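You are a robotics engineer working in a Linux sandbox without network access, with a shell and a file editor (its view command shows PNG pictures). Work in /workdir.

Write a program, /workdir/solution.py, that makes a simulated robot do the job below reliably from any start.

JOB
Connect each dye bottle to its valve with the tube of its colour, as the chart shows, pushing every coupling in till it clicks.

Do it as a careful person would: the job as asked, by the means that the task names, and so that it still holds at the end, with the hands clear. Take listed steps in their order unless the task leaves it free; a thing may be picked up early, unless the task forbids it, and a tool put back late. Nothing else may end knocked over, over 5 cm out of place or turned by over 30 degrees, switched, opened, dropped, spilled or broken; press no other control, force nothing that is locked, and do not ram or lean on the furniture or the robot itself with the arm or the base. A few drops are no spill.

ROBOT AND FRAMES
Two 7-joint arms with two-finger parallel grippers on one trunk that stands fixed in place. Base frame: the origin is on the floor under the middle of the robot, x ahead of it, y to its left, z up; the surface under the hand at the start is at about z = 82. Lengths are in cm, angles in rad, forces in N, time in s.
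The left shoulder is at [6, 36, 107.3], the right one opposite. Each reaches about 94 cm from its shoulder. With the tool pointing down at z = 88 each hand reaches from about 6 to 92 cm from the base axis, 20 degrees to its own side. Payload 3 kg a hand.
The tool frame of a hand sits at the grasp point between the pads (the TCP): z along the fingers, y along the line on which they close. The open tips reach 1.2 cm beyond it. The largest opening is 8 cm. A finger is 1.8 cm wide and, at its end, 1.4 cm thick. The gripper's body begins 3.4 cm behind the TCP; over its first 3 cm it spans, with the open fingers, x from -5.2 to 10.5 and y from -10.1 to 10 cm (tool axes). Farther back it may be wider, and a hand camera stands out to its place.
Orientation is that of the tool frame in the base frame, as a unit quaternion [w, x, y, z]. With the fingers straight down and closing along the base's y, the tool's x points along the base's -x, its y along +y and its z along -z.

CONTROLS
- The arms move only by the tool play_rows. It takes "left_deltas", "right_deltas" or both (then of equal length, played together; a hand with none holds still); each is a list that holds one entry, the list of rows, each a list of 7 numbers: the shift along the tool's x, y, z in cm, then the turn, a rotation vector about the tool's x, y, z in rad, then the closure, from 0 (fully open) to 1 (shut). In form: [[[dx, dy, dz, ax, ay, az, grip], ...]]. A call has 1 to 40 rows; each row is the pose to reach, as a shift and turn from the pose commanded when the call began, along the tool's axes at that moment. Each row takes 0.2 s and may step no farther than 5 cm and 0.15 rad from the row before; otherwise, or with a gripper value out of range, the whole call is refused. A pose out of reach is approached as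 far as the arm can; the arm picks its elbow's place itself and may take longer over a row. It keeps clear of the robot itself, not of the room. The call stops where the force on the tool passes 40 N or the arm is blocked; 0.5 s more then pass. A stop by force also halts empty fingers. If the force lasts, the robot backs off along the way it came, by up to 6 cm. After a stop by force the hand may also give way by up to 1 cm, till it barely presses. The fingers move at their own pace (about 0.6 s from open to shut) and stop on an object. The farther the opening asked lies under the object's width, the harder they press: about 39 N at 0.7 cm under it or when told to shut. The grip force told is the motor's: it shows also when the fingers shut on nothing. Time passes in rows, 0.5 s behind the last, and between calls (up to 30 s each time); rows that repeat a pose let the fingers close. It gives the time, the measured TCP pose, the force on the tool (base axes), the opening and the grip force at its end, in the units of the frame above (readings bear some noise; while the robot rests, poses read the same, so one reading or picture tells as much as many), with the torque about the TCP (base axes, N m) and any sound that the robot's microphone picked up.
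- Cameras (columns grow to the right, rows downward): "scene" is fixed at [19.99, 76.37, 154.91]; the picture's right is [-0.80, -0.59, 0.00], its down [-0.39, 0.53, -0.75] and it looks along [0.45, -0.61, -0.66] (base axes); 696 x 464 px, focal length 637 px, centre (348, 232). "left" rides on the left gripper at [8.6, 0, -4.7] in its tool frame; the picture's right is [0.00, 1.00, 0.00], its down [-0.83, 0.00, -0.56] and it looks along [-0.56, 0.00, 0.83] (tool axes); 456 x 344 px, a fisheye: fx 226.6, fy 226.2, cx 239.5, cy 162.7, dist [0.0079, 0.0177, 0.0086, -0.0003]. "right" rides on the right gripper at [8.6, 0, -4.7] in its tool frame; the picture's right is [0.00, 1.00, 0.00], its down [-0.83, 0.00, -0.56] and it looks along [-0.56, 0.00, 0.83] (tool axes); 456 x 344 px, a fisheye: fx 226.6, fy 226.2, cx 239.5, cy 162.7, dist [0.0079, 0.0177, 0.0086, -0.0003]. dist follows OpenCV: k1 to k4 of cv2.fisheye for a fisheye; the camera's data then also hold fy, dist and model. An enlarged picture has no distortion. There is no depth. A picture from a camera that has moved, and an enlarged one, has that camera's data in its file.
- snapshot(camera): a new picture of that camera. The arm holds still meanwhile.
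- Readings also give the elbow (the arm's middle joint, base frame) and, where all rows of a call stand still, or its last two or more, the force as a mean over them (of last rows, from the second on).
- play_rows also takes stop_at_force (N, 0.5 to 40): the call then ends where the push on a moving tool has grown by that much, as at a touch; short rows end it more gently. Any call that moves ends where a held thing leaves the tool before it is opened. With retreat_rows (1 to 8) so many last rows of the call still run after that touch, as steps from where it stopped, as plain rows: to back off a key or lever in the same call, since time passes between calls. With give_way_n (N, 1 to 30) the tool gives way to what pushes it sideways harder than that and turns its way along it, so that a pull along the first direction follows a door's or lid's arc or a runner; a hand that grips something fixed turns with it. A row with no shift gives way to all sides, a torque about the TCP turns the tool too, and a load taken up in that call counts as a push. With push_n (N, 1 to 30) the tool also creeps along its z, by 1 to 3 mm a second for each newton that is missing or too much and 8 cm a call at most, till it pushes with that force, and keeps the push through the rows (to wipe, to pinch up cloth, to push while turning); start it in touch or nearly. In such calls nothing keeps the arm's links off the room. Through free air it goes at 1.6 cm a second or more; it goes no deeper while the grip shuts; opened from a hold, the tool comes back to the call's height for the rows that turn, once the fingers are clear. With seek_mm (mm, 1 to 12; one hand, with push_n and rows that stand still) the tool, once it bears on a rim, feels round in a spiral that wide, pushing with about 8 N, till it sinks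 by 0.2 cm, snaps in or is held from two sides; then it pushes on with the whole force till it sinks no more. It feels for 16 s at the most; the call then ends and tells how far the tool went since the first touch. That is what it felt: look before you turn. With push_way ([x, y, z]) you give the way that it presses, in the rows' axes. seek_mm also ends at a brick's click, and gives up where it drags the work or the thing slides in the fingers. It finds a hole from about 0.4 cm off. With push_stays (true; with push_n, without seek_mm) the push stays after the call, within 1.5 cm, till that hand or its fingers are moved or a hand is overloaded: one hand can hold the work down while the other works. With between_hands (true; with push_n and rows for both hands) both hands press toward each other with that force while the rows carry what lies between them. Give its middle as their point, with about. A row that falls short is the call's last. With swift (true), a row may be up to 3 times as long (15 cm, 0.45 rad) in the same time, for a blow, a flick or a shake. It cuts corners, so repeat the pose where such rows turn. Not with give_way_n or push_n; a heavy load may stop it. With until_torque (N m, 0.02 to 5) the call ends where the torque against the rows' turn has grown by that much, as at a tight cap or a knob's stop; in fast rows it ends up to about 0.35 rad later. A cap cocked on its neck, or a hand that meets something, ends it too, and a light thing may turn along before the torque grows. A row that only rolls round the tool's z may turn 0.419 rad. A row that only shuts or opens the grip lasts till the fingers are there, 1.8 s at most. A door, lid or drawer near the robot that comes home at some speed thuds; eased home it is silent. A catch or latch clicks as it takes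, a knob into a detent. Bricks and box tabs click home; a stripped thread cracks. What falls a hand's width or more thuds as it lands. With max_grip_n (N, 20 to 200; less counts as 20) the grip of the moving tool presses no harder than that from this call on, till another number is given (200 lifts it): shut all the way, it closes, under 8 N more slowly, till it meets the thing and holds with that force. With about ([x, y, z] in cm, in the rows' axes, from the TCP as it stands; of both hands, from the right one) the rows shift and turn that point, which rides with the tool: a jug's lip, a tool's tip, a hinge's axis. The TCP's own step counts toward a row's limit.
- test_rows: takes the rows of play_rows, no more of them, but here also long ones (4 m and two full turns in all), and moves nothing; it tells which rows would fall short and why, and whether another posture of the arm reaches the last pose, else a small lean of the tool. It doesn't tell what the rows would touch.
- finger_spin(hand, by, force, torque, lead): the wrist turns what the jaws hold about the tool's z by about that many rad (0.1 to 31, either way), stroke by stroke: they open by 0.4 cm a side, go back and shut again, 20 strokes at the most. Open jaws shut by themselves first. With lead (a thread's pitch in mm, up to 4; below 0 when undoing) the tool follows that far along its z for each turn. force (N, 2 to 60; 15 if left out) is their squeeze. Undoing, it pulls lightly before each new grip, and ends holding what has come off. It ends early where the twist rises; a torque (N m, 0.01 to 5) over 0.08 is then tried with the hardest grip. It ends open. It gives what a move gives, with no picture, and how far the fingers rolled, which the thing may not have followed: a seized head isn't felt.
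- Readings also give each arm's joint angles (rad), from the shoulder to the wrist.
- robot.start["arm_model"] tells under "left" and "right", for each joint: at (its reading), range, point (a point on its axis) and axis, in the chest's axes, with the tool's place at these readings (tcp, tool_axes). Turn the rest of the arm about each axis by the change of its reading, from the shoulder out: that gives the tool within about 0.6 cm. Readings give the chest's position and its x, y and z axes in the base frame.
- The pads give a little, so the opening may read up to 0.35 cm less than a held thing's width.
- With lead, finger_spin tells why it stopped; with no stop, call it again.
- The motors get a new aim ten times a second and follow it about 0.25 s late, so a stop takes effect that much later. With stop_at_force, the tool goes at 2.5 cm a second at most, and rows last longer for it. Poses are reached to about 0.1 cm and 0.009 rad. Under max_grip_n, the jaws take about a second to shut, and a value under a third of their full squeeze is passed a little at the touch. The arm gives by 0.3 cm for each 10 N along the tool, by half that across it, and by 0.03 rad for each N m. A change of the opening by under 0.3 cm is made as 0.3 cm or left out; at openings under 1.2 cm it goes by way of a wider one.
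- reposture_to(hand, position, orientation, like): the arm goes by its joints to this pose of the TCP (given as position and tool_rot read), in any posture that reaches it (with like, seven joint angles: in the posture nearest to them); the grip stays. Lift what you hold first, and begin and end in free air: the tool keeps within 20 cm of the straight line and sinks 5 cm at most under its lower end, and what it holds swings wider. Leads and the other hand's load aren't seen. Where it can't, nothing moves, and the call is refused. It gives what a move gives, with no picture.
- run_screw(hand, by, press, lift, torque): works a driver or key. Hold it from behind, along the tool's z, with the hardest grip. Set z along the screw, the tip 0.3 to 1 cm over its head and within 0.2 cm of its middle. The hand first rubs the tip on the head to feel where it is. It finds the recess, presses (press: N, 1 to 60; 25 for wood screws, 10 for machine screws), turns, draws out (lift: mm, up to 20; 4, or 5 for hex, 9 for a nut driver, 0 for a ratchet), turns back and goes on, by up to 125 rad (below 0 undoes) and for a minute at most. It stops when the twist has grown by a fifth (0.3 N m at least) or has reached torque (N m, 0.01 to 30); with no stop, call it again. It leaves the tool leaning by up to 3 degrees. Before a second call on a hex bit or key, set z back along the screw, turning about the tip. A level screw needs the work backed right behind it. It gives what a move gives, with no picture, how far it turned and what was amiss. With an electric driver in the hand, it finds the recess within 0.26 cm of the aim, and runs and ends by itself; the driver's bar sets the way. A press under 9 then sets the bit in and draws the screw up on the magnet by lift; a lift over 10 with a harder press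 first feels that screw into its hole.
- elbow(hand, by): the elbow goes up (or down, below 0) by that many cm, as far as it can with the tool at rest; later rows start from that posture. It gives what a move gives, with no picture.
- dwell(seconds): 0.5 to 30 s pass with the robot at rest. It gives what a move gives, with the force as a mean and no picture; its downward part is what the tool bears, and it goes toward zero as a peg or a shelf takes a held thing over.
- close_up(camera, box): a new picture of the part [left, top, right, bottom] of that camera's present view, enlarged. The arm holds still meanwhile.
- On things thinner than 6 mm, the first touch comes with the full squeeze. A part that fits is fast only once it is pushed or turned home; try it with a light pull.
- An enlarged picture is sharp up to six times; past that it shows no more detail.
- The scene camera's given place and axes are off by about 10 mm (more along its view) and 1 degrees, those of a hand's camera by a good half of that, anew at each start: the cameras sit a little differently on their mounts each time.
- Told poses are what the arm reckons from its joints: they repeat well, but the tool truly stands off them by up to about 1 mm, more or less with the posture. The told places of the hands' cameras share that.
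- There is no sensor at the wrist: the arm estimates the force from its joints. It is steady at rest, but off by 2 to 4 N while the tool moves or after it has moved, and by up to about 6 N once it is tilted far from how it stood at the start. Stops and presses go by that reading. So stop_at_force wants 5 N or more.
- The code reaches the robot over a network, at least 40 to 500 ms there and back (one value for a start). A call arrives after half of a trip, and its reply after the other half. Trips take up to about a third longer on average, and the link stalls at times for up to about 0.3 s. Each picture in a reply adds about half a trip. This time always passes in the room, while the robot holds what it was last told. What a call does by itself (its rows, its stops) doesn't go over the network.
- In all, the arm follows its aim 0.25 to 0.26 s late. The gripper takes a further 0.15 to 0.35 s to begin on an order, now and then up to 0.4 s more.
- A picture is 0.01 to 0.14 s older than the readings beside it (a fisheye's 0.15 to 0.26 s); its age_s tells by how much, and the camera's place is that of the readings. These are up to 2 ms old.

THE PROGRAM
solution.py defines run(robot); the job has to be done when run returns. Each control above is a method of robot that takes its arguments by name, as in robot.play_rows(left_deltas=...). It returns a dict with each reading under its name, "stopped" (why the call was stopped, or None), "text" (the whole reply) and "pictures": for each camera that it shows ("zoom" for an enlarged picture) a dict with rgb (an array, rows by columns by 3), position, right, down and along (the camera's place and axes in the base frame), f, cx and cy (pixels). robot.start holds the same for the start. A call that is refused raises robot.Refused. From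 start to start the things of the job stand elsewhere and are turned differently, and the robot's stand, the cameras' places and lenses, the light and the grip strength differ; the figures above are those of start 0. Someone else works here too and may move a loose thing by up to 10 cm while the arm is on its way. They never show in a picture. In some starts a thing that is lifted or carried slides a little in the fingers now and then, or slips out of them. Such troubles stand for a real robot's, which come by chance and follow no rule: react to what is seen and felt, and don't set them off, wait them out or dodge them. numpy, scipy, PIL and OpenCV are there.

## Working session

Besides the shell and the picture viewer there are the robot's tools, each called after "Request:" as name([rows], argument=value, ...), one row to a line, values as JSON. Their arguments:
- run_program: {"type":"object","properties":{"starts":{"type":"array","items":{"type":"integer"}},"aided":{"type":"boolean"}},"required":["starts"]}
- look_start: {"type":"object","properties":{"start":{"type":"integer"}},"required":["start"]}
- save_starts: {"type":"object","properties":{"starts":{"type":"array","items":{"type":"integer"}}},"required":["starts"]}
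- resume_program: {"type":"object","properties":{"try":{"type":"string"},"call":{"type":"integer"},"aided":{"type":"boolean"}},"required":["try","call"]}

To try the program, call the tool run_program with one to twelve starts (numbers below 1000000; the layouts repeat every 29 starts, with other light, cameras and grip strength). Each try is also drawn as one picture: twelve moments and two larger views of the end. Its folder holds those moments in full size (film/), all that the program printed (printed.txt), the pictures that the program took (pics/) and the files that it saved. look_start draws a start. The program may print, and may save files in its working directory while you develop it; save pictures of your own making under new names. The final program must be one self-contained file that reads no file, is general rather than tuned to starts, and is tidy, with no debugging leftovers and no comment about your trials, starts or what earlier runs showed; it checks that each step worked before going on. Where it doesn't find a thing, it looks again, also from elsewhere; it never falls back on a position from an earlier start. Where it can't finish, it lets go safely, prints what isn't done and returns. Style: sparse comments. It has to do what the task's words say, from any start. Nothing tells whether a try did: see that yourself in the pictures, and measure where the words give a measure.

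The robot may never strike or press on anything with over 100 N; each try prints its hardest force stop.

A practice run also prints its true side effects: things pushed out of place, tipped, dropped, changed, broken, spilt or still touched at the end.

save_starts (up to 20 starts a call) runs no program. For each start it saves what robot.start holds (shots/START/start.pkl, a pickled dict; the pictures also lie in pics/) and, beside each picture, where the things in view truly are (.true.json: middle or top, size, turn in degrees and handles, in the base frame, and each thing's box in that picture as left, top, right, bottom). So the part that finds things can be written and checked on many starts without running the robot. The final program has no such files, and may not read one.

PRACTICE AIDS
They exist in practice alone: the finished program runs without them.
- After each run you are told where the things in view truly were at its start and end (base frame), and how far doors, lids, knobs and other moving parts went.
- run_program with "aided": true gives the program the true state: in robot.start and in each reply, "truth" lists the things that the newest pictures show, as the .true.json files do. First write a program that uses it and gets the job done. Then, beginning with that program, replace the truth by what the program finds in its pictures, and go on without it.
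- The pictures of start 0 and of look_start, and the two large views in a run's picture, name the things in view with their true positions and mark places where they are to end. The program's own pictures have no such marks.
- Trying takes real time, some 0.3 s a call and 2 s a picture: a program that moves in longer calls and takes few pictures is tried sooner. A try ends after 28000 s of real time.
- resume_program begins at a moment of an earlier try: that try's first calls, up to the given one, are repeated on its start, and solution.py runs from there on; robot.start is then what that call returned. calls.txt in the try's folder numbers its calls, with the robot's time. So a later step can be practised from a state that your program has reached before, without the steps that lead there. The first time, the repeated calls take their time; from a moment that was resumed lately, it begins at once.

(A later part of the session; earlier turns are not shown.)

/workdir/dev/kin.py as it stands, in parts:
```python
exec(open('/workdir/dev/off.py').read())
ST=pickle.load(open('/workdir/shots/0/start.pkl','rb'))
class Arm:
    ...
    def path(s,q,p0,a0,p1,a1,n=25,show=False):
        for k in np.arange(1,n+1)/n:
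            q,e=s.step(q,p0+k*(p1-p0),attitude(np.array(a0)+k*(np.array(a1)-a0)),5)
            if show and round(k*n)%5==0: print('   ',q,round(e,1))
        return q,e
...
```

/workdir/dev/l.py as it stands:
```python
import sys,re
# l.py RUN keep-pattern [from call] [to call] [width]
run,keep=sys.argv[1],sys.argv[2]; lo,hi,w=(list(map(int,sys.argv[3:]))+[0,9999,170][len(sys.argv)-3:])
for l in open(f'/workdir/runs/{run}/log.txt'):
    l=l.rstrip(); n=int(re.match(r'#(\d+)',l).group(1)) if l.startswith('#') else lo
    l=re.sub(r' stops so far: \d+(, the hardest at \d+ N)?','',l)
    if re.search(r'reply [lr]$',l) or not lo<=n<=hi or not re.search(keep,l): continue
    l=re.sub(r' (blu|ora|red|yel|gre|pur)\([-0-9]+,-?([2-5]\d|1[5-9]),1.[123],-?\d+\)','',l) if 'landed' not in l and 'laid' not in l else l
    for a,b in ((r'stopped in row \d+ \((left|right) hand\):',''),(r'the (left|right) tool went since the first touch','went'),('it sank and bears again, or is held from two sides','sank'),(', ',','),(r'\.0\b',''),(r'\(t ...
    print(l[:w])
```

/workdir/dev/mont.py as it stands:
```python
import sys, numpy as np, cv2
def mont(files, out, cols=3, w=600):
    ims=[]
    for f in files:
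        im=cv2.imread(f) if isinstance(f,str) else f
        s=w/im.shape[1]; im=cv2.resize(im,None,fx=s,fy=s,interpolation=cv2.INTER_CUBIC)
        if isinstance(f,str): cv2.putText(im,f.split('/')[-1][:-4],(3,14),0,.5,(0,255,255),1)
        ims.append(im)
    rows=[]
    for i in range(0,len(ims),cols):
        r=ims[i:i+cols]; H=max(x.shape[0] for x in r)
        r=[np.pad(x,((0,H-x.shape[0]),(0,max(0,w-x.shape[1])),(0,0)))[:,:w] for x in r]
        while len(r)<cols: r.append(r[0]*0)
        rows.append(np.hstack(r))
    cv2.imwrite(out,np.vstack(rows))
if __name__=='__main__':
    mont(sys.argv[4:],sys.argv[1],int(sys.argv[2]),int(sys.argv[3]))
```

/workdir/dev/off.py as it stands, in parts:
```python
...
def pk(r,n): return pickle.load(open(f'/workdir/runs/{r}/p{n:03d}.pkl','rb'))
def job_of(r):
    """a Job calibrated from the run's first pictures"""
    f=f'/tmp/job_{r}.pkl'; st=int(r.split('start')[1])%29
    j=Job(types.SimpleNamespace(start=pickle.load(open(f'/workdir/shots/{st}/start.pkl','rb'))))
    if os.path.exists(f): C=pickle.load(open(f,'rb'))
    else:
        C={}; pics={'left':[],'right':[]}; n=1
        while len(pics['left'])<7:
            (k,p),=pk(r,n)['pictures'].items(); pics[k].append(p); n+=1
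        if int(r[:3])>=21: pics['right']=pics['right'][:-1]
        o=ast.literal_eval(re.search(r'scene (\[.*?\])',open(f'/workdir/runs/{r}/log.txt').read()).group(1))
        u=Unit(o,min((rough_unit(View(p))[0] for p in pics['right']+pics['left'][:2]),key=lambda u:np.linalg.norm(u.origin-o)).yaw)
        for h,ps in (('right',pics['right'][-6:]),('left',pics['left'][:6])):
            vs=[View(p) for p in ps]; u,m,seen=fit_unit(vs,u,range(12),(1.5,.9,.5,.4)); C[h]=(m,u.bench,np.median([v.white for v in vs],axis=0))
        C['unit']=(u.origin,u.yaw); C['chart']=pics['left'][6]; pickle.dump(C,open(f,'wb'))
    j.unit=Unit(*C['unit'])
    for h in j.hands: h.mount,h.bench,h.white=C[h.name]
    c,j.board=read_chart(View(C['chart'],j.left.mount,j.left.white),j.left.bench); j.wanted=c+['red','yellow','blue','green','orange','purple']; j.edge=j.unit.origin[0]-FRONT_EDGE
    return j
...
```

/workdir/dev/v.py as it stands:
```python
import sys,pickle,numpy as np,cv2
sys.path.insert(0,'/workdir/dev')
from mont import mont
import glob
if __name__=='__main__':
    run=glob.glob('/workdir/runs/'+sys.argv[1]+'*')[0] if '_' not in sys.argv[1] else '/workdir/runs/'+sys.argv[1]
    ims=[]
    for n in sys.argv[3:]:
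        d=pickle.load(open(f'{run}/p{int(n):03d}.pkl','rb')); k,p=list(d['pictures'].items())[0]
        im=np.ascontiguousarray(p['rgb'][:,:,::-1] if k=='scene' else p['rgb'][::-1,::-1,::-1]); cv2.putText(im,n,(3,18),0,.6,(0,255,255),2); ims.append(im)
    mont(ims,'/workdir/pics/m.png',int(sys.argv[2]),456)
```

```bash
cd /workdir && python dev/l.py 027_start75 "." 252 466 250 | grep -v "track.*True$" | head -70
```

```text
#252 p43 t492 top [-8.04,-17,41.96] [-.83,.7,0] red(-12,-11,10.4,-43) red(-7,-18,44.3,-49)
#254 p43 t498 landed [-11.88,-10.06,10.08] [-.85,.25,0] blu(4,34,1.3,0) blu(4,38,1.3,0) ora(4,26,1.3,0) ora(4,30,1.3,0) red(-11,-11,12,-49) red(-13,-14,.8,-45)
#256 p44 t500 track [.34,-.15,0] 1.14 [2,4,5,6,11] 8 2 False
#258 p45 t502 gauge red [52.76,1.94,92.78] [.97,.02,-.24] .8 [.39,.11,-.71] [1,0,.01] 1.3 TRUE ([53.3,1.8,92.7],1,14)
#258 p45 t502 lean .24 .24
#263 p45 t510 aim [.02,.24,0] red [55.79,3.88,85.29] socket [59.36,4.05,84.5] [.335,.55,.354,1.986,-.677,.527,1.182] TRUE ([56.8,3.9,84.5],1,-1)
#264 p45 t514 in True [.07,.03,.04] [-2.3,0,-1.9] red [56.45,3.92,85.34] TRUE ([57.4,3.9,84.6],1,-1)
#265 p45 t518 pressed [.52,.02,.04] [-8.8,-2.6,-.1] red [56.9,3.92,85.34] TRUE ([57.9,3.9,84.6],1,-1)
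#266 p45 t522 pressed [.56,.03,.03] [-8.7,-1,-1.7] red [56.94,3.93,85.33] TRUE ([57.9,3.9,84.6],1,-1)
#276 p47 t544 track [.11,-.04,.2] 1.32 [3,4,5,8,10,11] 8 5 False
#278 p48 t546 inside 2 red [57.5,3.99,84.78] [1,.03,.03] 1 [.63,.02,.08] TRUE ([57.9,3.9,84.5],1,-2)
#282 p48 t553 width 1.34
#283 p48 t557 posture right [-.169,-.606,-.145,2.597,-.03,.953,-.278] [1.162,-1.508,-.955,2.482,-1.14,1.71,.588] [-.01,-.02,.02]
#287 p48 t567 hold [-.06,-.1,.15] [-.5,-4.2,26.3] [2.121,-1.454,-1.852,2.155,-1.854,.45,-.499]
#288 p48 t569 push 21 False [] [.83,-.01,.06] [-9.7,-2,-1.5] red [57.8,4.01,85.5] TRUE ([57.8,3.9,84.4],2,-5)
#289 p48 t571 reply l the force on the tool passed its limit at 40 N 
#289 p48 t571 push 23 True [] [1.48,.09,.12] [-1.5,-2,.2] red [58.45,4.12,85.56] TRUE ([58,4,84.5],0,-3)
#295 p48 t585 posture right [.906,-1.176,-.941,2.517,-.922,1.393,.419] [-.096,-.613,-.216,2.597,-.084,.955,-.248] [.03,-.05,-.02]
#299 p49 t591 track [-.41,-.8,0] 4.11 [2,3,4,5,6,11] 8 3 False
#301 p50 t593 gauge red [51.22,.55,92.9] [.98,.09,-.15] .73 [-.91,.05,-1.2] [1,.02,.1] 1.34 TRUE ([51.6,.5,92.8],4,1)
#301 p50 t593 TROUBLE the red coupling sits badly in the fingers gre(-2,6,2.5,6) gre(7,-2,8.7,6) red(-14,-12,.6,-63) red(-8,0,10.7,4) yel(-2,10,2.6,9) yel(6,6,8.8,12) [[.103,.318,.569,2.073,-.236,.81,.883],[-.096,-.614,-.216,2.597,-.086,.955,-.246]]
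#303 p50 t597 survey left [-9.15,2.01,17.29]
#304 p51 t597 spot [-6,-13,-.9] .27
#308 p51 t603 reply l heard: pop
#313 p52 t612 laid [-6,-13,-.9] blu(7,34,1.1,0) blu(7,38,1.1,0) gre(-9,-4,2.5,35) gre(3,-7,8.7,35) ora(6,26,1.1,0) ora(7,30,1.1,0) red(-11,-19,.6,-40) red(-6,-12,.7,0) yel(-11,0,2.5,37) yel(-5,1,6,60)
#316 p52 t620 posture left [-.068,-.597,-.302,2.569,-.131,.958,-.267] [-.093,-.592,-.281,2.569,-.115,.956,-.281] [0,0,-.01]
#319 p54 t624 inside 0 yellow [56.75,11.47,84.5] [1,.07,0] 0 [1,0,0] TRUE ([54.1,1.6,88.1],240,0)
#320 p55 t624 inside 1 green [57.06,7.28,84.5] [1,.07,0] 0 [1,0,0] TRUE ([50.5,-3.1,84.6],35,0)
#321 p56 t624 inside 7 yellow [65.33,7.88,90.7] [1,.07,0] 0 [1,0,0] TRUE ([54.1,1.6,88.1],240,0)
#324 p58 t627 inside 9 green [67.03,-1.06,90.7] [1,.05,.01] .16 [2.05,-.64,0] TRUE ([62.1,-5.2,90.8],35,-1)
#327 p60 t630 inside 0 yellow [56.75,11.47,84.5] [1,.07,0] 0 [1,0,0] TRUE ([54.1,1.6,88.1],240,0)
#328 p61 t630 inside 1 green [57.06,7.28,84.5] [1,.07,0] 0 [1,0,0] TRUE ([50.5,-3.1,84.6],35,0)
#329 p62 t630 inside 7 yellow [65.33,7.88,90.7] [1,.07,0] 0 [1,0,0] TRUE ([54.1,1.6,88.1],240,0)
#332 p64 t633 inside 1 green [57.06,7.28,84.5] [1,.07,0] 0 [1,0,0] TRUE ([50.5,-3.1,84.6],35,0)
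#333 p65 t633 inside 7 yellow [64.74,7.86,90.69] [1,.09,0] .06 [.41,.02,-.01] TRUE ([54.1,1.6,88.1],240,0)
#334 p66 t633 inside 9 green [65.94,-.5,90.7] [1,.07,0] 0 [1,0,0] TRUE ([62.1,-5.2,90.8],35,-1)
#334 p66 t633 depths {} unseen {0,1,9,7}
#336 p66 t643 survey left [-8.99,-13.05,17.41]
#337 p67 t643 seen red [49.02,-18.86,83.13] [.76,-.65,0] [-11.48,-19.2,-1.57] 0 True [.05,.05] TRUE ([49.3,-19.1,82.7],-40,0)
#337 p67 t643 ADVANCE red 2 left 0 2.04 TRUE ([54.3,-11.6,82.8],0,-1) ([49.3,-19.1,82.7],-40,0)
#340 p68 t648 near red [49.01,-18.75,83.13] [.77,-.64,-.03] .98 TRUE ([49.3,-19.1,82.7],-40,0)
#343 p68 t654 touch left 0 .05 [-.7,.22,0] 2.22 False [.03,-.05,-.4] [.536,.724,.396,1.778,-.595,.529,.607]
#344 p68 t656 width 1.3
#349 p68 t668 top [-8.01,-17.02,41.89] [-.98,.7,0] gre(-9,-4,2.5,35) gre(3,-7,8.7,35) red(-13,-15,10.4,-56) red(-7,-18,44.3,-54) yel(-11,0,2.5,36) yel(-4,-1,6,51)
#351 p68 t673 landed [-12.11,-9.97,10.12] [-.98,.25,0] blu(7,34,1.1,0) blu(7,38,1.1,0) gre(-9,-4,2.5,35) gre(3,-7,8.7,35) ora(6,26,1.1,0) ora(7,30,1.1,0) red(-12,-11,12.1,-56) red(-12,-14,1,-29) yel(-11,0,2.5,36) yel(-4,-1,6,51)
#353 p69 t676 track [-1.37,-.43,0] 3.75 [3] 8 0 False
#355 p70 t678 track [0,0,0] 4.11 [] 8 1 False
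#357 p71 t681 track [0,0,0] 4.11 [] 8 0 False
#359 p72 t683 track [0,0,0] 4.11 [] 8 0 False
#363 p74 t689 gauge red [49.63,-11.33,93.04] [.8,.57,-.19] .8 [.49,.07,-.53] [1,0,.06] 1.32 TRUE ([50,-11.2,92.8],33,11)
#363 p74 t689 lean .19 .19
#368 p74 t699 posture right [-.12,-.611,-.206,2.595,-.075,.96,-.26] [1.136,-1.499,-.955,2.484,-1.131,1.705,.569] [-.04,.01,-.01]
#373 p74 t711 hold [-.06,.01,.13] [-6.7,-2.9,28.1] [2.054,-1.47,-1.778,2.035,-.867,.759,-1.819]
#374 p74 t713 aim [.62,.19,-.1] red [50.84,-8.05,85.27] socket [53.79,-5.93,84.7] [.752,.508,.038,2,-.387,.536,1.738] TRUE ([51.6,-7.6,84.6],35,0)
#375 p74 t716 in True [-.07,-.03,-.06] [-2.9,-.5,.4] red [51.27,-7.77,85.29] TRUE ([52,-7.3,84.6],35,1)
#376 p74 t720 pressed [.58,.05,.01] [-10.5,-1,2] red [51.75,-7.33,85.36] TRUE ([52.5,-6.9,84.6],36,1)
#377 p74 t722 reply l heard: snap
#377 p74 t722 push 21 False ['snap'] [.56,.02,-.01] [-21.6,-6,1.9] red [52.19,-6.99,85.35] TRUE ([52.9,-6.5,84.6],35,1)
#388 p75 t744 posture right [.534,-.815,-.925,2.445,-.634,1.119,-.028] [-.072,-.51,-.44,2.48,-.138,.956,-.41] [-.03,-.01,.03]
#388 p75 t744 PLUGGED 2 red(-3,-3,.6,40) yel(1,13,6,-72)
#390 p75 t746 survey left [-9.02,-.63,17.31]
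#391 p76 t746 seen red [53.7,-11.8,83.09] [.72,.69,.01] [-3.48,-2.63,-1.61] 0 False [3.29,3.29] TRUE ([54,-11.6,82.7],40,0)
#391 p76 t746 ADVANCE red 6 left 0 3.29 TRUE ([54,-11.6,82.7],40,0) ([52.9,-6.6,84.6],36,0)
#394 p77 t751 near red [53.55,-11.86,83.11] [.76,.65,-.02] .98 TRUE ([54,-11.6,82.7],40,0)
#397 p77 t757 touch left 0 3.36 [.71,.36,0] 2.92 False [-.03,.04,-.35] [.859,.7,.005,1.684,-.51,.829,1.932]
#398 p77 t759 width 1.32
#402 p78 t766 track [-.25,.06,0] 34.83 [3,4,5,6,8,10,11] 7 6 False
#404 p79 t768 gauge red [44.4,-4.5,93.26] [.78,.54,-.33] .81 [.6,.07,-.55] [1,0,.04] 1.32 TRUE ([44.7,-4.4,92.9],48,20)
#404 p79 t768 lean .34 .34
#406 p79 t774 posture right [-.072,-.51,-.44,2.48,-.14,.955,-.41] [1.033,-1.494,-1.012,2.37,-1.168,1.696,.347] [.03,-.05,.01]
```

```bash
cd /workdir && python dev/v.py 027_start69 4 54 55 56 57 && cp pics/m.png pics/m1.png && python dev/v.py 027_start75 4 47 48 49 50 && python - <<'E'
import cv2,numpy as np
a=cv2.imread('/workdir/pics/m1.png');b=cv2.imread('/workdir/pics/m.png')
cv2.imwrite('/workdir/pics/m.png',np.vstack([a,b]))
E
```

```text
(no output)
```

View /workdir/pics/m.png

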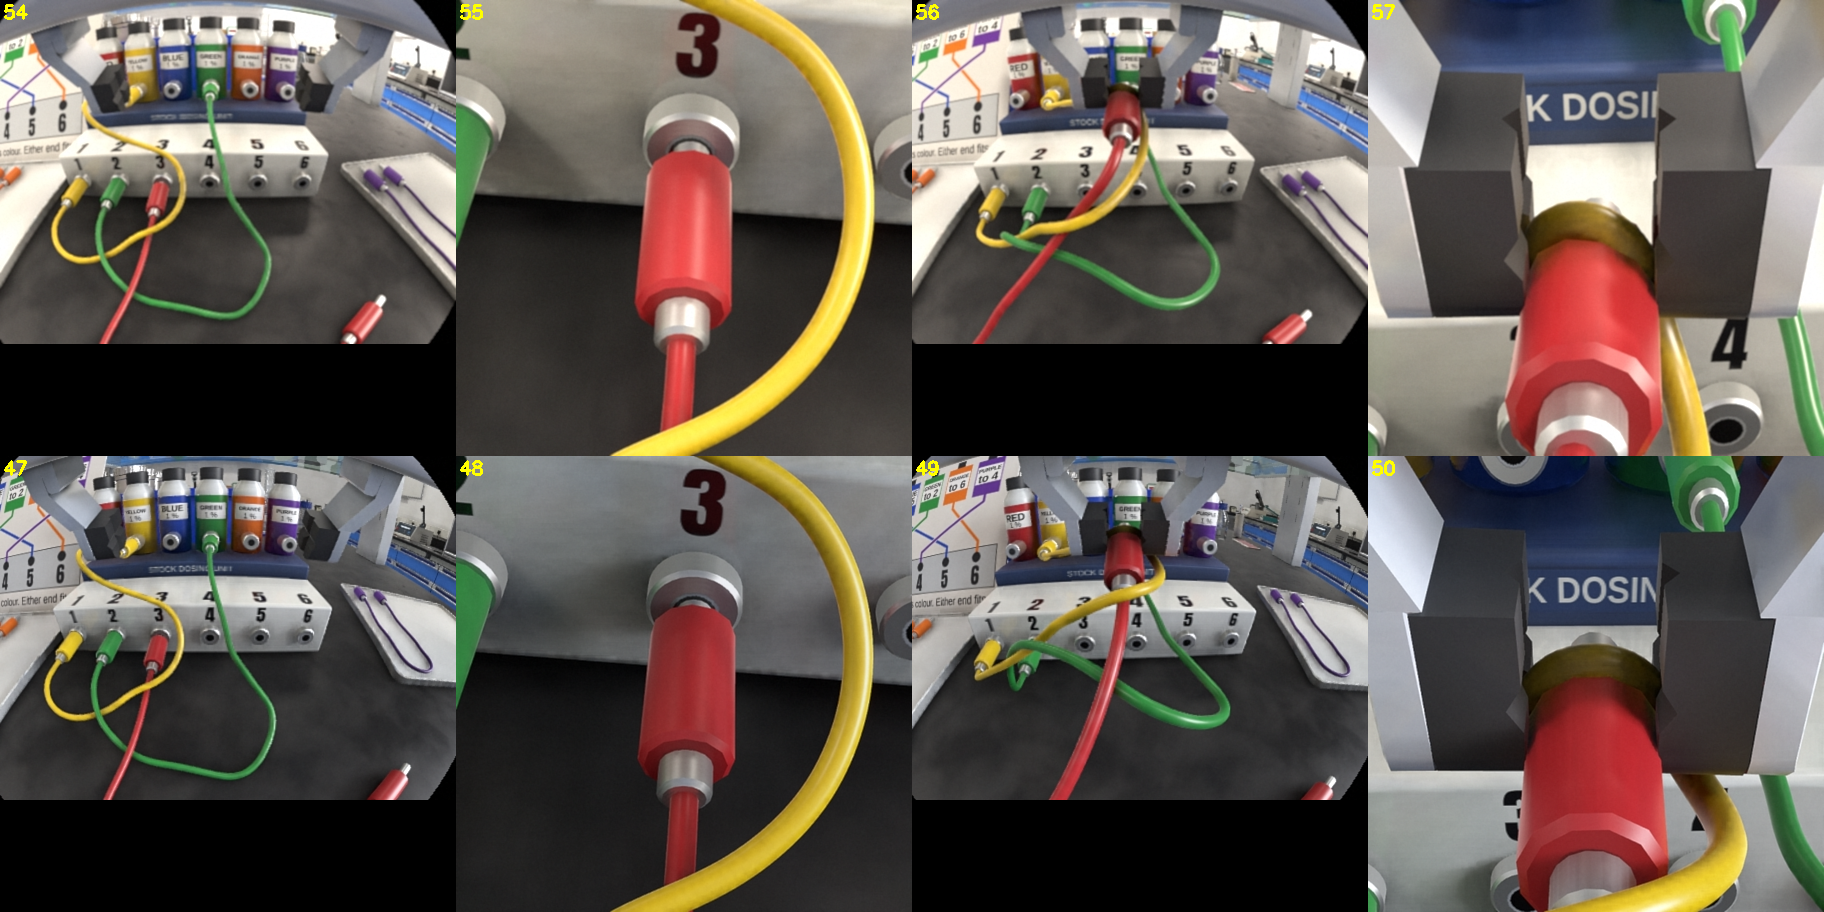

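```bash
cd /workdir && python dev/l.py 027_start80 "ADVANCE|TROUBLE|laid|spot|gauge|lean|touch|width|PLUGGED|seen purple|near purple|push|landed" 300 840 175 | cut -c1-175 | head -120
```

```text
#302 p54 t621 gauge red [47.81,.74,93.06] [.93,-.02,-.36] .89 [.45,.11,-.54] [1,-.01,.02] 1.29 TRUE ([48.2,.6,92.7],1,21)
#302 p54 t621 lean .36 .36
#312 p54 t650 push 21 False ['snap'] [.54,.02,-.01] [-16.5,5,.2] red [60.67,2.59,91.53] TRUE ([61.6,2.5,90.8],0,1)
#322 p55 t670 PLUGGED 6
#327 p56 t679 seen purple [68.41,-28.82,82.85] [1,-.08,-.03] [14.33,-20.82,-1.87] 0 False [None,2.19]
#327 p56 t679 seen purple [68.02,-32.88,82.87] [1,-.08,-.03] [13.98,-24.88,-1.85] 0 True [None,0]
#327 p56 t679 ADVANCE purple 3 right 0 1.5
#330 p57 t683 near purple [67.86,-32.83,83.14] [1,-.09,0] .96
#333 p57 t689 touch right 0 0 [-.09,.25,0] 2.92 True [-.01,.02,.11] [.148,.487,-.091,2.152,.019,.253,.147]
#334 p57 t691 width 1.29
#341 p57 t710 landed [-12.17,-14.33,10.13] [-1.06,.25,0] blu(4,33,1.1,0) blu(4,37,1.1,0) ora(4,25,1.1,0) ora(4,29,1.1,0)
#345 p59 t715 gauge purple [47.19,-12.03,92.79] [1,-.01,0] .81 [.12,.03,-.78] [.97,0,.24] 1.29
#345 p59 t715 lean 0 .1
#345 p59 t715 TROUBLE the purple coupling has tilted in the fingers [[-.054,-.654,-.11,2.635,-.04,.963,-.133],[-.099,0,.627,2.461,-.002,.675,.529]]
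#348 p60 t719 spot [-6,-14.5,-.9] .22
#356 p61 t736 laid [-6,-14.5,-.9] blu(4,33,1.2,0) blu(4,37,1.2,0) ora(4,25,1.2,0) ora(4,29,1.2,0)
#361 p62 t745 seen purple [48.85,-23.12,82.9] [1,0,-.01] [-5.11,-15.26,-1.65] .33 True [3.6,3.35]
#361 p62 t745 seen purple [49.26,-21.21,82.89] [.99,-.12,0] [-4.72,-13.35,-1.66] .61 False [4.73,4.73]
#361 p62 t745 ADVANCE purple 3 right 5.56 4.86
#363 p63 t748 spot [-6,-14.5,-.9] .22
#368 p63 t758 touch right 5.56 .09 [-.17,.25,0] 1.9 True [-.07,.06,-.17] [-.122,.134,.377,2.716,-1.152,.162,1.548]
#369 p63 t760 width .31
#379 p64 t783 laid [-11.56,-14.55,-.9] blu(4,33,1.2,0) blu(4,37,1.2,0) ora(4,25,1.2,0) ora(4,29,1.2,0)
#382 p65 t786 seen purple [48.98,-23.49,82.88] [.98,.21,0] [-4.98,-15.63,-1.67] .16 True [4.71,3.98]
#382 p65 t786 seen purple [48.64,-21.6,82.89] [1,.1,-.01] [-5.34,-13.74,-1.67] .33 False [4.57,4.57]
#382 p65 t786 ADVANCE purple 3 right 5.95 4.27
#384 p66 t790 spot [-6,-14.5,-.9] .22
#389 p66 t800 touch right 5.95 .05 [0,.25,0] 1.9 True [-.02,-.02,-.16] [-.948,.265,1.098,2.728,-1.463,.26,1.529]
#390 p66 t802 width .27
#400 p67 t823 laid [-11.95,-14.55,-.9] blu(4,33,1.2,0) blu(4,37,1.2,0) ora(4,25,1.2,0) ora(4,29,1.2,0)
#403 p68 t826 seen purple [48.58,-21.54,82.91] [1,0,0] [-5.4,-13.69,-1.64] 0 False [4.14,4.14]
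#403 p68 t826 seen purple [48.88,-23.51,82.94] [.98,.2,.01] [-5.08,-15.65,-1.61] .1 True [4.76,3.57]
#403 p68 t826 ADVANCE purple 3 right 5.42 3.53
#405 p69 t830 spot [-6,-14.5,-.9] .23
#410 p69 t840 touch right 5.42 0 [0,.25,0] 2.6 True [-.02,0,-.17] [-1.901,-.147,2.286,2.862,-.23,-.049,.635]
#411 p69 t842 width .24
#421 p70 t863 laid [-11.42,-14.55,-.9] blu(4,33,1.2,0) blu(4,37,1.2,0) ora(4,25,1.2,0) ora(4,29,1.2,0)
#424 p71 t867 seen purple [48.62,-21.38,82.9] [1,.06,0] [-5.36,-13.53,-1.65] .16 False [4.38,4.38]
#424 p71 t867 seen purple [49.05,-23.32,82.9] [.97,.24,0] [-4.91,-15.46,-1.66] 0 True [4.84,3.5]
#424 p71 t867 ADVANCE purple 3 right 4.4 3.83
#426 p72 t870 spot [-6,-14.5,-.9] .22
#431 p72 t880 touch right 4.4 .05 [0,.25,0] 1.9 True [-.03,.04,-.2] [-2.065,-.152,2.414,2.829,-.323,-.04,.695]
#432 p72 t882 width .24
#442 p73 t903 laid [-10.4,-14.54,-.9] blu(4,33,1.2,0) blu(4,37,1.2,0) ora(4,25,1.2,0) ora(4,29,1.2,0)
#445 p74 t906 seen purple [49.07,-23.57,82.92] [.97,.25,0] [-4.89,-15.71,-1.63] .1 True [4.97,3.54]
#445 p74 t906 seen purple [48.6,-21.66,82.88] [1,.05,-.01] [-5.37,-13.81,-1.68] .15 False [4.37,4.37]
#445 p74 t906 ADVANCE purple 3 right 4.83 3.85
#447 p75 t910 spot [-6,-14.5,-.9] .22
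#452 p75 t920 touch right 4.83 .05 [0,.25,0] 1.9 True [.05,.03,-.17] [-2.002,-.148,2.377,2.85,-.199,-.049,.599]
#453 p75 t921 width .44
#463 p76 t942 laid [-10.83,-14.54,-.9] blu(4,33,1.2,0) blu(4,37,1.2,0) ora(4,25,1.2,0) ora(4,29,1.2,0)
#466 p77 t946 seen purple [48.96,-23.56,82.92] [.96,.3,0] [-5,-15.7,-1.63] 0 True [4.46,3.14]
#466 p77 t946 seen purple [48.49,-21.61,82.91] [1,.07,-.01] [-5.48,-13.75,-1.64] 0 False [4.22,4.22]
#466 p77 t946 ADVANCE purple 3 right 5.13 3.51
#468 p78 t949 spot [-6,-14.5,-.9] .22
#473 p78 t960 touch right 5.13 0 [.35,.25,0] 2.6 True [-.02,.01,-.17] [-1.208,.463,1.185,2.698,-1.522,.316,1.023]
#474 p78 t961 width .24
#484 p79 t983 laid [-11.13,-14.54,-.9] blu(4,33,1.2,0) blu(4,37,1.2,0) ora(4,25,1.2,0) ora(4,29,1.2,0)
#487 p80 t987 seen purple [47.91,-22.97,82.93] [1,-.05,0] [-6.06,-15.12,-1.63] 0 True [3.47,3.11]
#487 p80 t987 ADVANCE purple 3 right 0 4.61
#490 p81 t992 near purple [47.81,-22.99,82.81] [1,-.06,.02] .88
#493 p81 t997 touch right 0 2.96 [.99,.27,0] 4.3 True [.05,-.03,1] [-1.325,.874,1.302,2.597,-1.426,.585,.159]
#496 p81 t1001 touch right 0 2.96 [.99,.27,0] 4.3 True [.05,-.07,1] [-1.325,.874,1.302,2.597,-1.415,.585,.141]
#496 p81 t1001 TROUBLE the fingers don't get down to the purple tube [[-.054,-.656,-.108,2.637,-.04,.963,-.133],[-1.325,.874,1.302,2.597,-1.415,.585,.141]]
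#503 p82 t1020 seen purple [47.92,-23.02,82.92] [1,-.08,0] [-6.04,-15.17,-1.63] 0 True [3.63,3.31]
#505 p83 t1022 seen purple [47.89,-22.97,82.93] [1,-.08,0] [-6.08,-15.12,-1.63] 0 True [3.75,3.33]
#505 p83 t1022 seen purple [48.31,-21.03,82.9] [.97,-.26,-.01] [-5.67,-13.18,-1.65] .33 False [4.84,4.84]
#505 p83 t1022 ADVANCE purple 3 right 4.8 4.21
#507 p84 t1026 spot [-6,-14.5,-.9] .22
#512 p84 t1036 touch right 4.8 .05 [-.35,.25,0] 1.9 True [-.06,0,-.17] [-.119,.136,.433,2.702,-1.054,.239,1.674]
#513 p84 t1038 width .24
#523 p85 t1060 laid [-10.8,-14.54,-.9] blu(4,33,1.2,0) blu(4,37,1.2,0) ora(4,25,1.2,0) ora(4,29,1.2,0)
#526 p86 t1063 seen purple [48.67,-21.53,82.93] [1,.02,-.01] [-5.31,-13.67,-1.63] 0 False [4.86,4.86]
#526 p86 t1063 seen purple [48.67,-23.6,82.93] [.96,.27,-.01] [-5.29,-15.74,-1.62] 0 True [3.95,2.81]
#526 p86 t1063 ADVANCE purple 11 right 4.75 3.49
#528 p87 t1066 spot [-4,-17.5,-.9] .25
#533 p87 t1076 touch right 4.75 0 [0,.25,0] 2.6 True [-.03,.02,-.19] [.01,.129,.187,2.737,-1.138,.079,1.319]
#534 p87 t1078 width .24
#544 p88 t1099 laid [-8.75,-17.54,-.9] blu(4,33,1.2,0) blu(4,37,1.2,0) ora(4,25,1.2,0) ora(4,29,1.2,0)
#547 p89 t1103 seen purple [49.24,-23.15,82.94] [.76,.65,.01] [-4.72,-15.29,-1.62] 1.09 True [1.72,1.52]
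#547 p89 t1103 seen purple [51.29,-25.66,82.88] [.99,-.11,-.03] [-2.66,-17.78,-1.68] .3 False [.77,.77]
#547 p89 t1103 ADVANCE purple 11 right 0 1.07
#550 p90 t1107 near purple [50.83,-25.63,83.58] [.99,-.12,-.08] .98
#553 p90 t1112 touch right 0 1.56 [-.12,.17,0] 2.22 True [.04,-.03,.51] [.131,.161,.061,2.637,-.323,.188,.623]
#556 p90 t1117 touch right 0 1.56 [-.12,.17,0] 2.22 True [.04,-.05,.42] [.133,.162,.059,2.635,-.328,.188,.628]
#557 p90 t1119 width 1.29
#564 p90 t1137 landed [-11.91,-22.58,10.08] [-1.06,.25,0] blu(4,33,1.2,0) blu(4,37,1.2,0) ora(4,25,1.2,0) ora(4,29,1.2,0)
#568 p92 t1143 gauge purple [47.08,-16.24,92.63] [.96,-.01,-.27] .89 [.23,.03,-.94] [1,0,-.02] 1.29
#568 p92 t1143 lean .27 .27
#578 p92 t1171 push 21 False ['snap'] [.52,.01,.01] [-10,1.6,-1.3] purple [60.61,-18.57,91.73]
#588 p93 t1191 PLUGGED 11
#592 p94 t1197 ADVANCE blue 4 left 0 .9 TRUE ([58.5,29.5,83.2],0,0) ([58.5,25.5,83.2],0,0)
#598 p95 t1207 touch left 0 0 [0,.26,0] 2.92 True [-.04,-.01,.47] [.103,.291,-.01,2.484,-.23,.105,.328]
#601 p95 t1212 touch left 0 0 [0,.26,0] 2.92 True [-.04,-.03,.45] [.112,.291,-.017,2.484,-.239,.105,.328]
#602 p95 t1214 width 1.26
#609 p95 t1237 landed [-11.87,-18.49,10.05] [-1.06,.25,0] blu(-12,-19,11.4,-61) blu(-13,-21,.9,-43) ora(4,25,1.2,0) ora(4,29,1.2,0)
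#613 p97 t1242 gauge blue [47.6,-16.15,92.56] [.98,-.01,-.22] .86 [.41,.09,-1.09] [1,0,.03] 1.26 TRUE ([47.9,-16.3,92.3],-1,14)
#613 p97 t1242 lean .22 .22
#637 p100 t1295 TROUBLE the fingers don't get down to the blue coupling blu(-10,-18,1,-34) [[-.052,-.667,-.108,2.644,-.045,.963,-.117],[-.044,.248,.393,2.515,-.592,.148,.913]]
#650 p102 t1322 width 1.33
#656 p102 t1337 push 21 False [] [.24,0,-.09] [-20,-6,10.4] blue [51.85,-14.29,85.5] TRUE ([52.8,-14.2,84.5],-1,-2)
#657 p102 t1340 push 23 False ['snap'] [.68,0,-.11] [-24.9,-4.9,8.5] blue [52.29,-14.3,85.48] TRUE ([53.2,-14.2,84.5],-1,-3)
#667 p103 t1362 PLUGGED 4 blu(-9,-18,.9,-32)
#670 p104 t1365 ADVANCE blue 8 right 0 1.19 TRUE ([53.2,-14.3,84.6],0,0) ([45,-25.6,83],-34,-6)
#676 p105 t1376 touch right 0 .14 [-.37,.42,0] 3.33 False [.01,-.05,-.33] [-1.522,-.4,1.864,2.876,-.473,-.187,1.279]
#677 p105 t1378 width 1.29
#683 p107 t1389 gauge blue [47.66,-7.85,92.69] [.95,.01,-.32] .85 [.64,.05,-.66] [1,.01,.01] 1.29 TRUE ([48.2,-7.9,92.5],1,19)
#683 p107 t1389 lean .32 .32
#702 p110 t1432 width 1.29
#708 p110 t1448 push 21 False ['snap'] [.73,.01,.09] [-13.6,1,-.8] blue [60.84,-5.76,91.86] TRUE ([61.6,-5.9,90.8],0,1)
#718 p111 t1470 PLUGGED 8
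#722 p112 t1480 ADVANCE orange 5 right 0 .75 TRUE ([58.5,21.4,83.2],0,0) ([58.5,17.4,83.2],0,0)
#728 p113 t1490 touch right 0 .01 [.01,.26,0] 2.92 False [-.01,.01,-.05] [.698,.923,.232,1.328,-.539,.787,1.171]
#729 p113 t1492 width 1.33
#736 p113 t1515 landed [-12.01,-22.64,10.16] [-1.06,.25,0] ora(-12,-24,12.1,-60) ora(-12,-27,.6,-51)
#740 p115 t1520 gauge orange [47.45,-16.24,92.72] [.99,0,-.12] .77 [.42,.03,-.7] [.99,0,.12] 1.33 TRUE ([48,-16.3,92.6],-2,8)
#740 p115 t1520 lean .13 .13
#753 p115 t1554 push 21 False ['snap'] [.53,.01,0] [-9.9,-1.2,-1] orange [52.27,-18.49,85.37] TRUE ([53.2,-18.5,84.6],-1,1)
#763 p116 t1576 PLUGGED 5 ora(-11,-26,.7,-56)
#766 p117 t1580 ADVANCE orange 10 right 0 0 TRUE ([53.2,-18.5,84.6],-1,0) ([42.7,-34.1,82.7],-56,0)
```

```bash
cd /workdir && python dev/v.py 027_start80 4 56 57 58 59 60 62 68 80 && cp pics/m.png pics/m1.png; python dev/l.py 027_start80 "." 334 347 200; python dev/l.py 027_start80 "." 613 660 200 | cut -c1-200
```

```text
#334 p57 t691 width 1.29
#339 p57 t704 top [-8.2,-21.17,42.04] [-1.05,.7,0]
#341 p57 t710 landed [-12.17,-14.33,10.13] [-1.06,.25,0] blu(4,33,1.1,0) blu(4,37,1.1,0) ora(4,25,1.1,0) ora(4,29,1.1,0)
#343 p58 t713 track [-.19,-.04,-.17] -.48 [3,5,8] 6 3 False
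#345 p59 t715 gauge purple [47.19,-12.03,92.79] [1,-.01,0] .81 [.12,.03,-.78] [.97,0,.24] 1.29
#345 p59 t715 lean 0 .1
#345 p59 t715 TROUBLE the purple coupling has tilted in the fingers [[-.054,-.654,-.11,2.635,-.04,.963,-.133],[-.099,0,.627,2.461,-.002,.675,.529]]
#347 p59 t719 survey right [-9.02,-2.11,17.42]
#613 p97 t1242 gauge blue [47.6,-16.15,92.56] [.98,-.01,-.22] .86 [.41,.09,-1.09] [1,0,.03] 1.26 TRUE ([47.9,-16.3,92.3],-1,14)
#613 p97 t1242 lean .22 .22
#618 p97 t1251 aim [-.01,.22,0] blue [50.71,-14.18,85.88] socket [54.28,-14.19,84.72] [.691,.602,.183,1.829,-.466,.62,1.201] TRUE ([51.5,-14.2,84.6],0,1)
#619 p97 t1254 in True [-.05,0,0] [-2.4,-.1,.7] blue [51.26,-14.26,85.91] TRUE ([52,-14.3,84.6],0,1)
#620 p97 t1258 pressed [.54,.02,-.04] [-8.3,1.4,1.9] blue [51.85,-14.24,85.87] TRUE ([52.6,-14.3,84.6],0,1)
#621 p97 t1263 pressed [.62,.04,-.05] [-9.4,1.9,2.8] blue [51.93,-14.22,85.86] TRUE ([52.7,-14.3,84.6],0,0)
#630 p98 t1282 posture left [.185,-.696,-.319,2.639,-.225,.983,.026] [-.052,-.668,-.108,2.644,-.045,.963,-.117] [-.04,.02,.04]
#632 p99 t1287 track [-.25,-.1,-.17] -.23 [3,5,10] 5 5 False
#634 p100 t1289 inside 4 blue [52.14,-14.19,84.6] [1,.02,.03] .81 [.69,.1,.04] TRUE ([52.6,-14.3,84.6],0,-1)
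#637 p100 t1295 TROUBLE the fingers don't get down to the blue coupling blu(-10,-18,1,-34) [[-.052,-.667,-.108,2.644,-.045,.963,-.117],[-.044,.248,.393,2.515,-.592,.148,.913]]
#642 p100 t1306 posture right [-.49,-.449,-.063,2.47,.098,.956,-.607] [-.08,-.497,-.438,2.47,-.126,.958,-.428] [.04,.03,.02]
#644 p101 t1311 track [.06,.07,0] -.44 [3,5,10] 5 4 False
#646 p102 t1314 inside 4 blue [52.04,-14.16,84.62] [1,-.02,.05] .88 [.56,.05,.06] TRUE ([52.6,-14.2,84.5],-1,-2)
#650 p102 t1322 width 1.33
#651 p102 t1324 posture left [-.052,-.667,-.108,2.644,-.045,.963,-.117] [.923,-1.098,-.859,2.578,-.843,1.318,.527] [.01,-.03,.02]
#655 p102 t1335 hold [-.04,.02,-.14] [.5,3.2,26.3] [2.482,-1.009,-1.967,2.145,-2.047,.41,.204]
#656 p102 t1337 push 21 False [] [.24,0,-.09] [-20,-6,10.4] blue [51.85,-14.29,85.5] TRUE ([52.8,-14.2,84.5],-1,-2)
#657 p102 t1340 reply r heard: snap
#657 p102 t1340 push 23 False ['snap'] [.68,0,-.11] [-24.9,-4.9,8.5] blue [52.29,-14.3,85.48] TRUE ([53.2,-14.2,84.5],-1,-3)
```

View /workdir/pics/m.png

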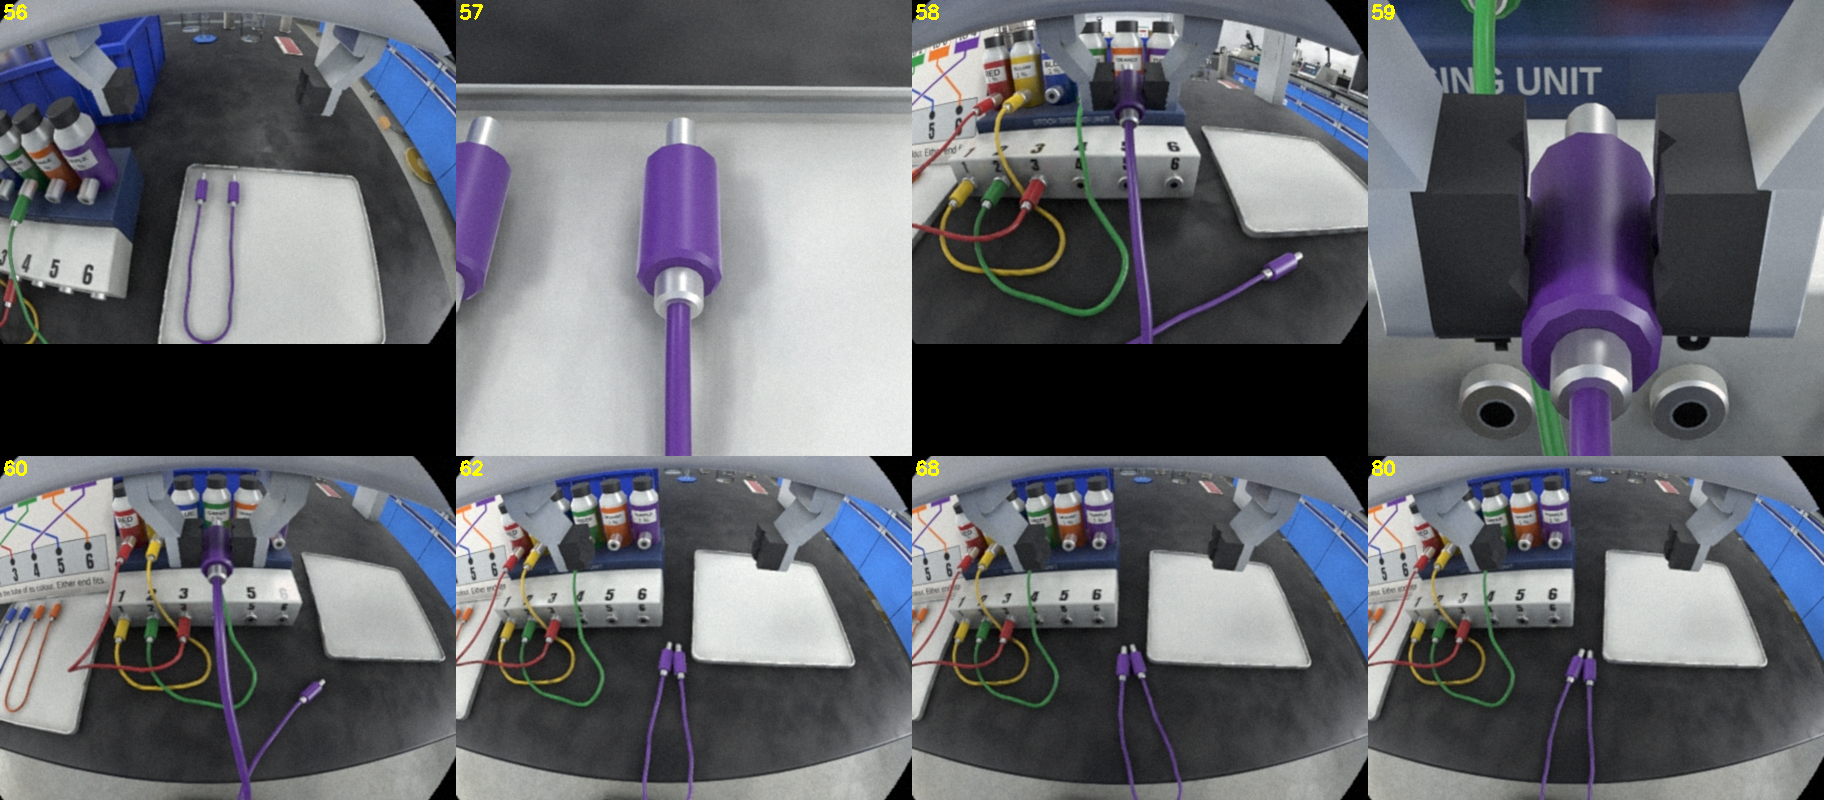

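```bash
cd /workdir && cat > /tmp/t42.py <<'E'
exec(open('/workdir/dev/off.py').read())
sock=int(sys.argv[1]); ims=[]
for r in sorted(glob.glob('/workdir/runs/02[67]_*')):
    L=open(r+'/log.txt').read().split('\n')
    for i,l in enumerate(L):
        m=re.match(r'#(\d+) p(\d+) t\d+ inside (\d+)',l)
        if m and int(m.group(3))==sock and any(' track ' in x for x in L[i-2:i]):
            n=int(m.group(2)); d=pk(os.path.basename(r),n); p=d['pictures']['zoom']
            im=np.ascontiguousarray(p['rgb'][::-1,::-1,::-1]); im=cv2.resize(im,(260,260))
            nxt=[x for x in L[i+1:i+12] if ' push ' in x or 'TROUBLE' in x][:1]
            ok='ok' if nxt and 'snap' in nxt[0] else 'NO'
            cv2.putText(im,f'{r[-2:]} {ok}',(3,18),0,.6,(0,255,255),2); ims.append(im)
mont(ims,'/workdir/pics/m.png',7,260)
E
python /tmp/t42.py 2
```

```text
(no output)
```

View /workdir/pics/m.png

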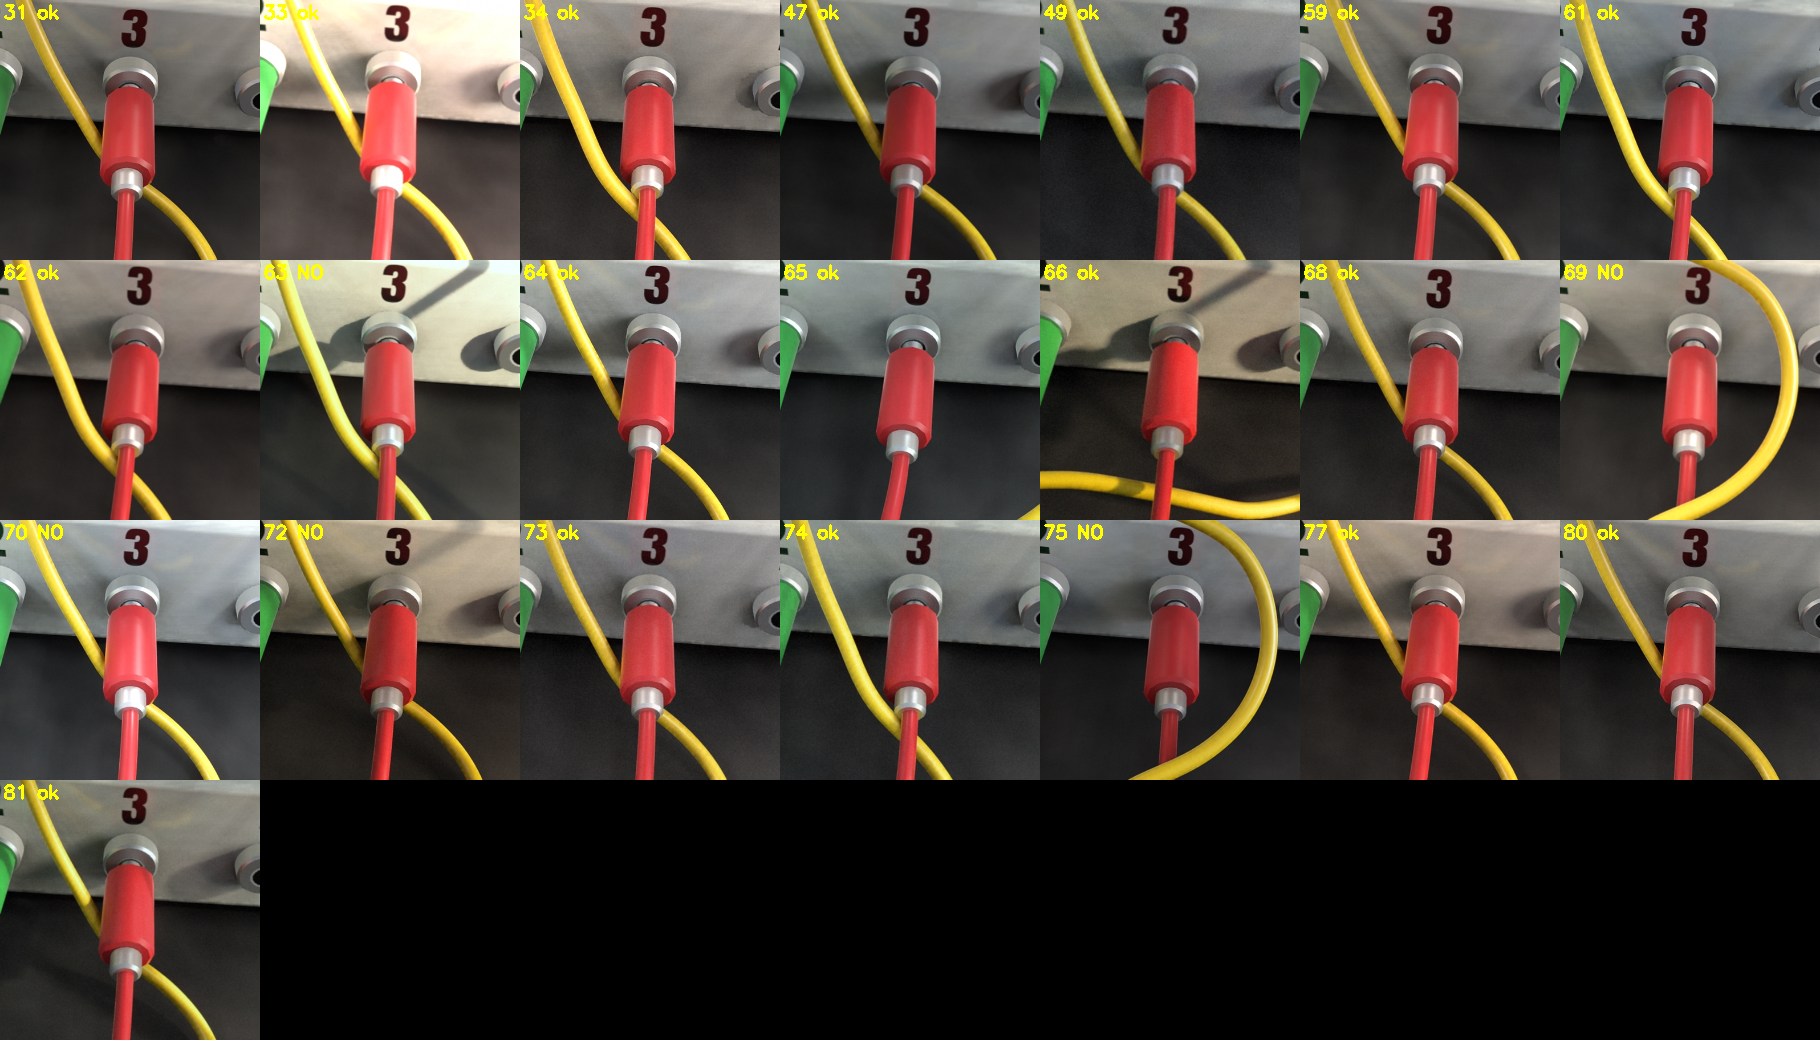

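```bash
cd /workdir && cat > /tmp/t43.py <<'E'
exec(open('/workdir/dev/off.py').read())
ims=[]
for r in ('027_start69','027_start75','026_start65','027_start73'):
    L=open(f'/workdir/runs/{r}/log.txt').read().split('\n'); st=0; ns=[]
    for l in L:
        if 'PLUGGED 7' in l: st=1
        m=re.match(r'#(\d+) p(\d+) t\d+ track',l)
        if st and m and len(ns)<5: ns.append(int(m.group(2)))
    for n in ns:
        p=list(pk(r,n)['pictures'].values())[0]; im=np.ascontiguousarray(p['rgb'][::-1,::-1,::-1]); cv2.putText(im,f'{r[-2:]} {n}',(3,18),0,.6,(0,255,255),2); ims.append(im)
im=np.vstack([np.hstack([cv2.resize(i,(380,287)) for i in ims[k:k+5]]) for k in range(0,20,5)]); cv2.imwrite('/workdir/pics/m.png',im)
E
python /tmp/t43.py
```

```text
(no output)
```

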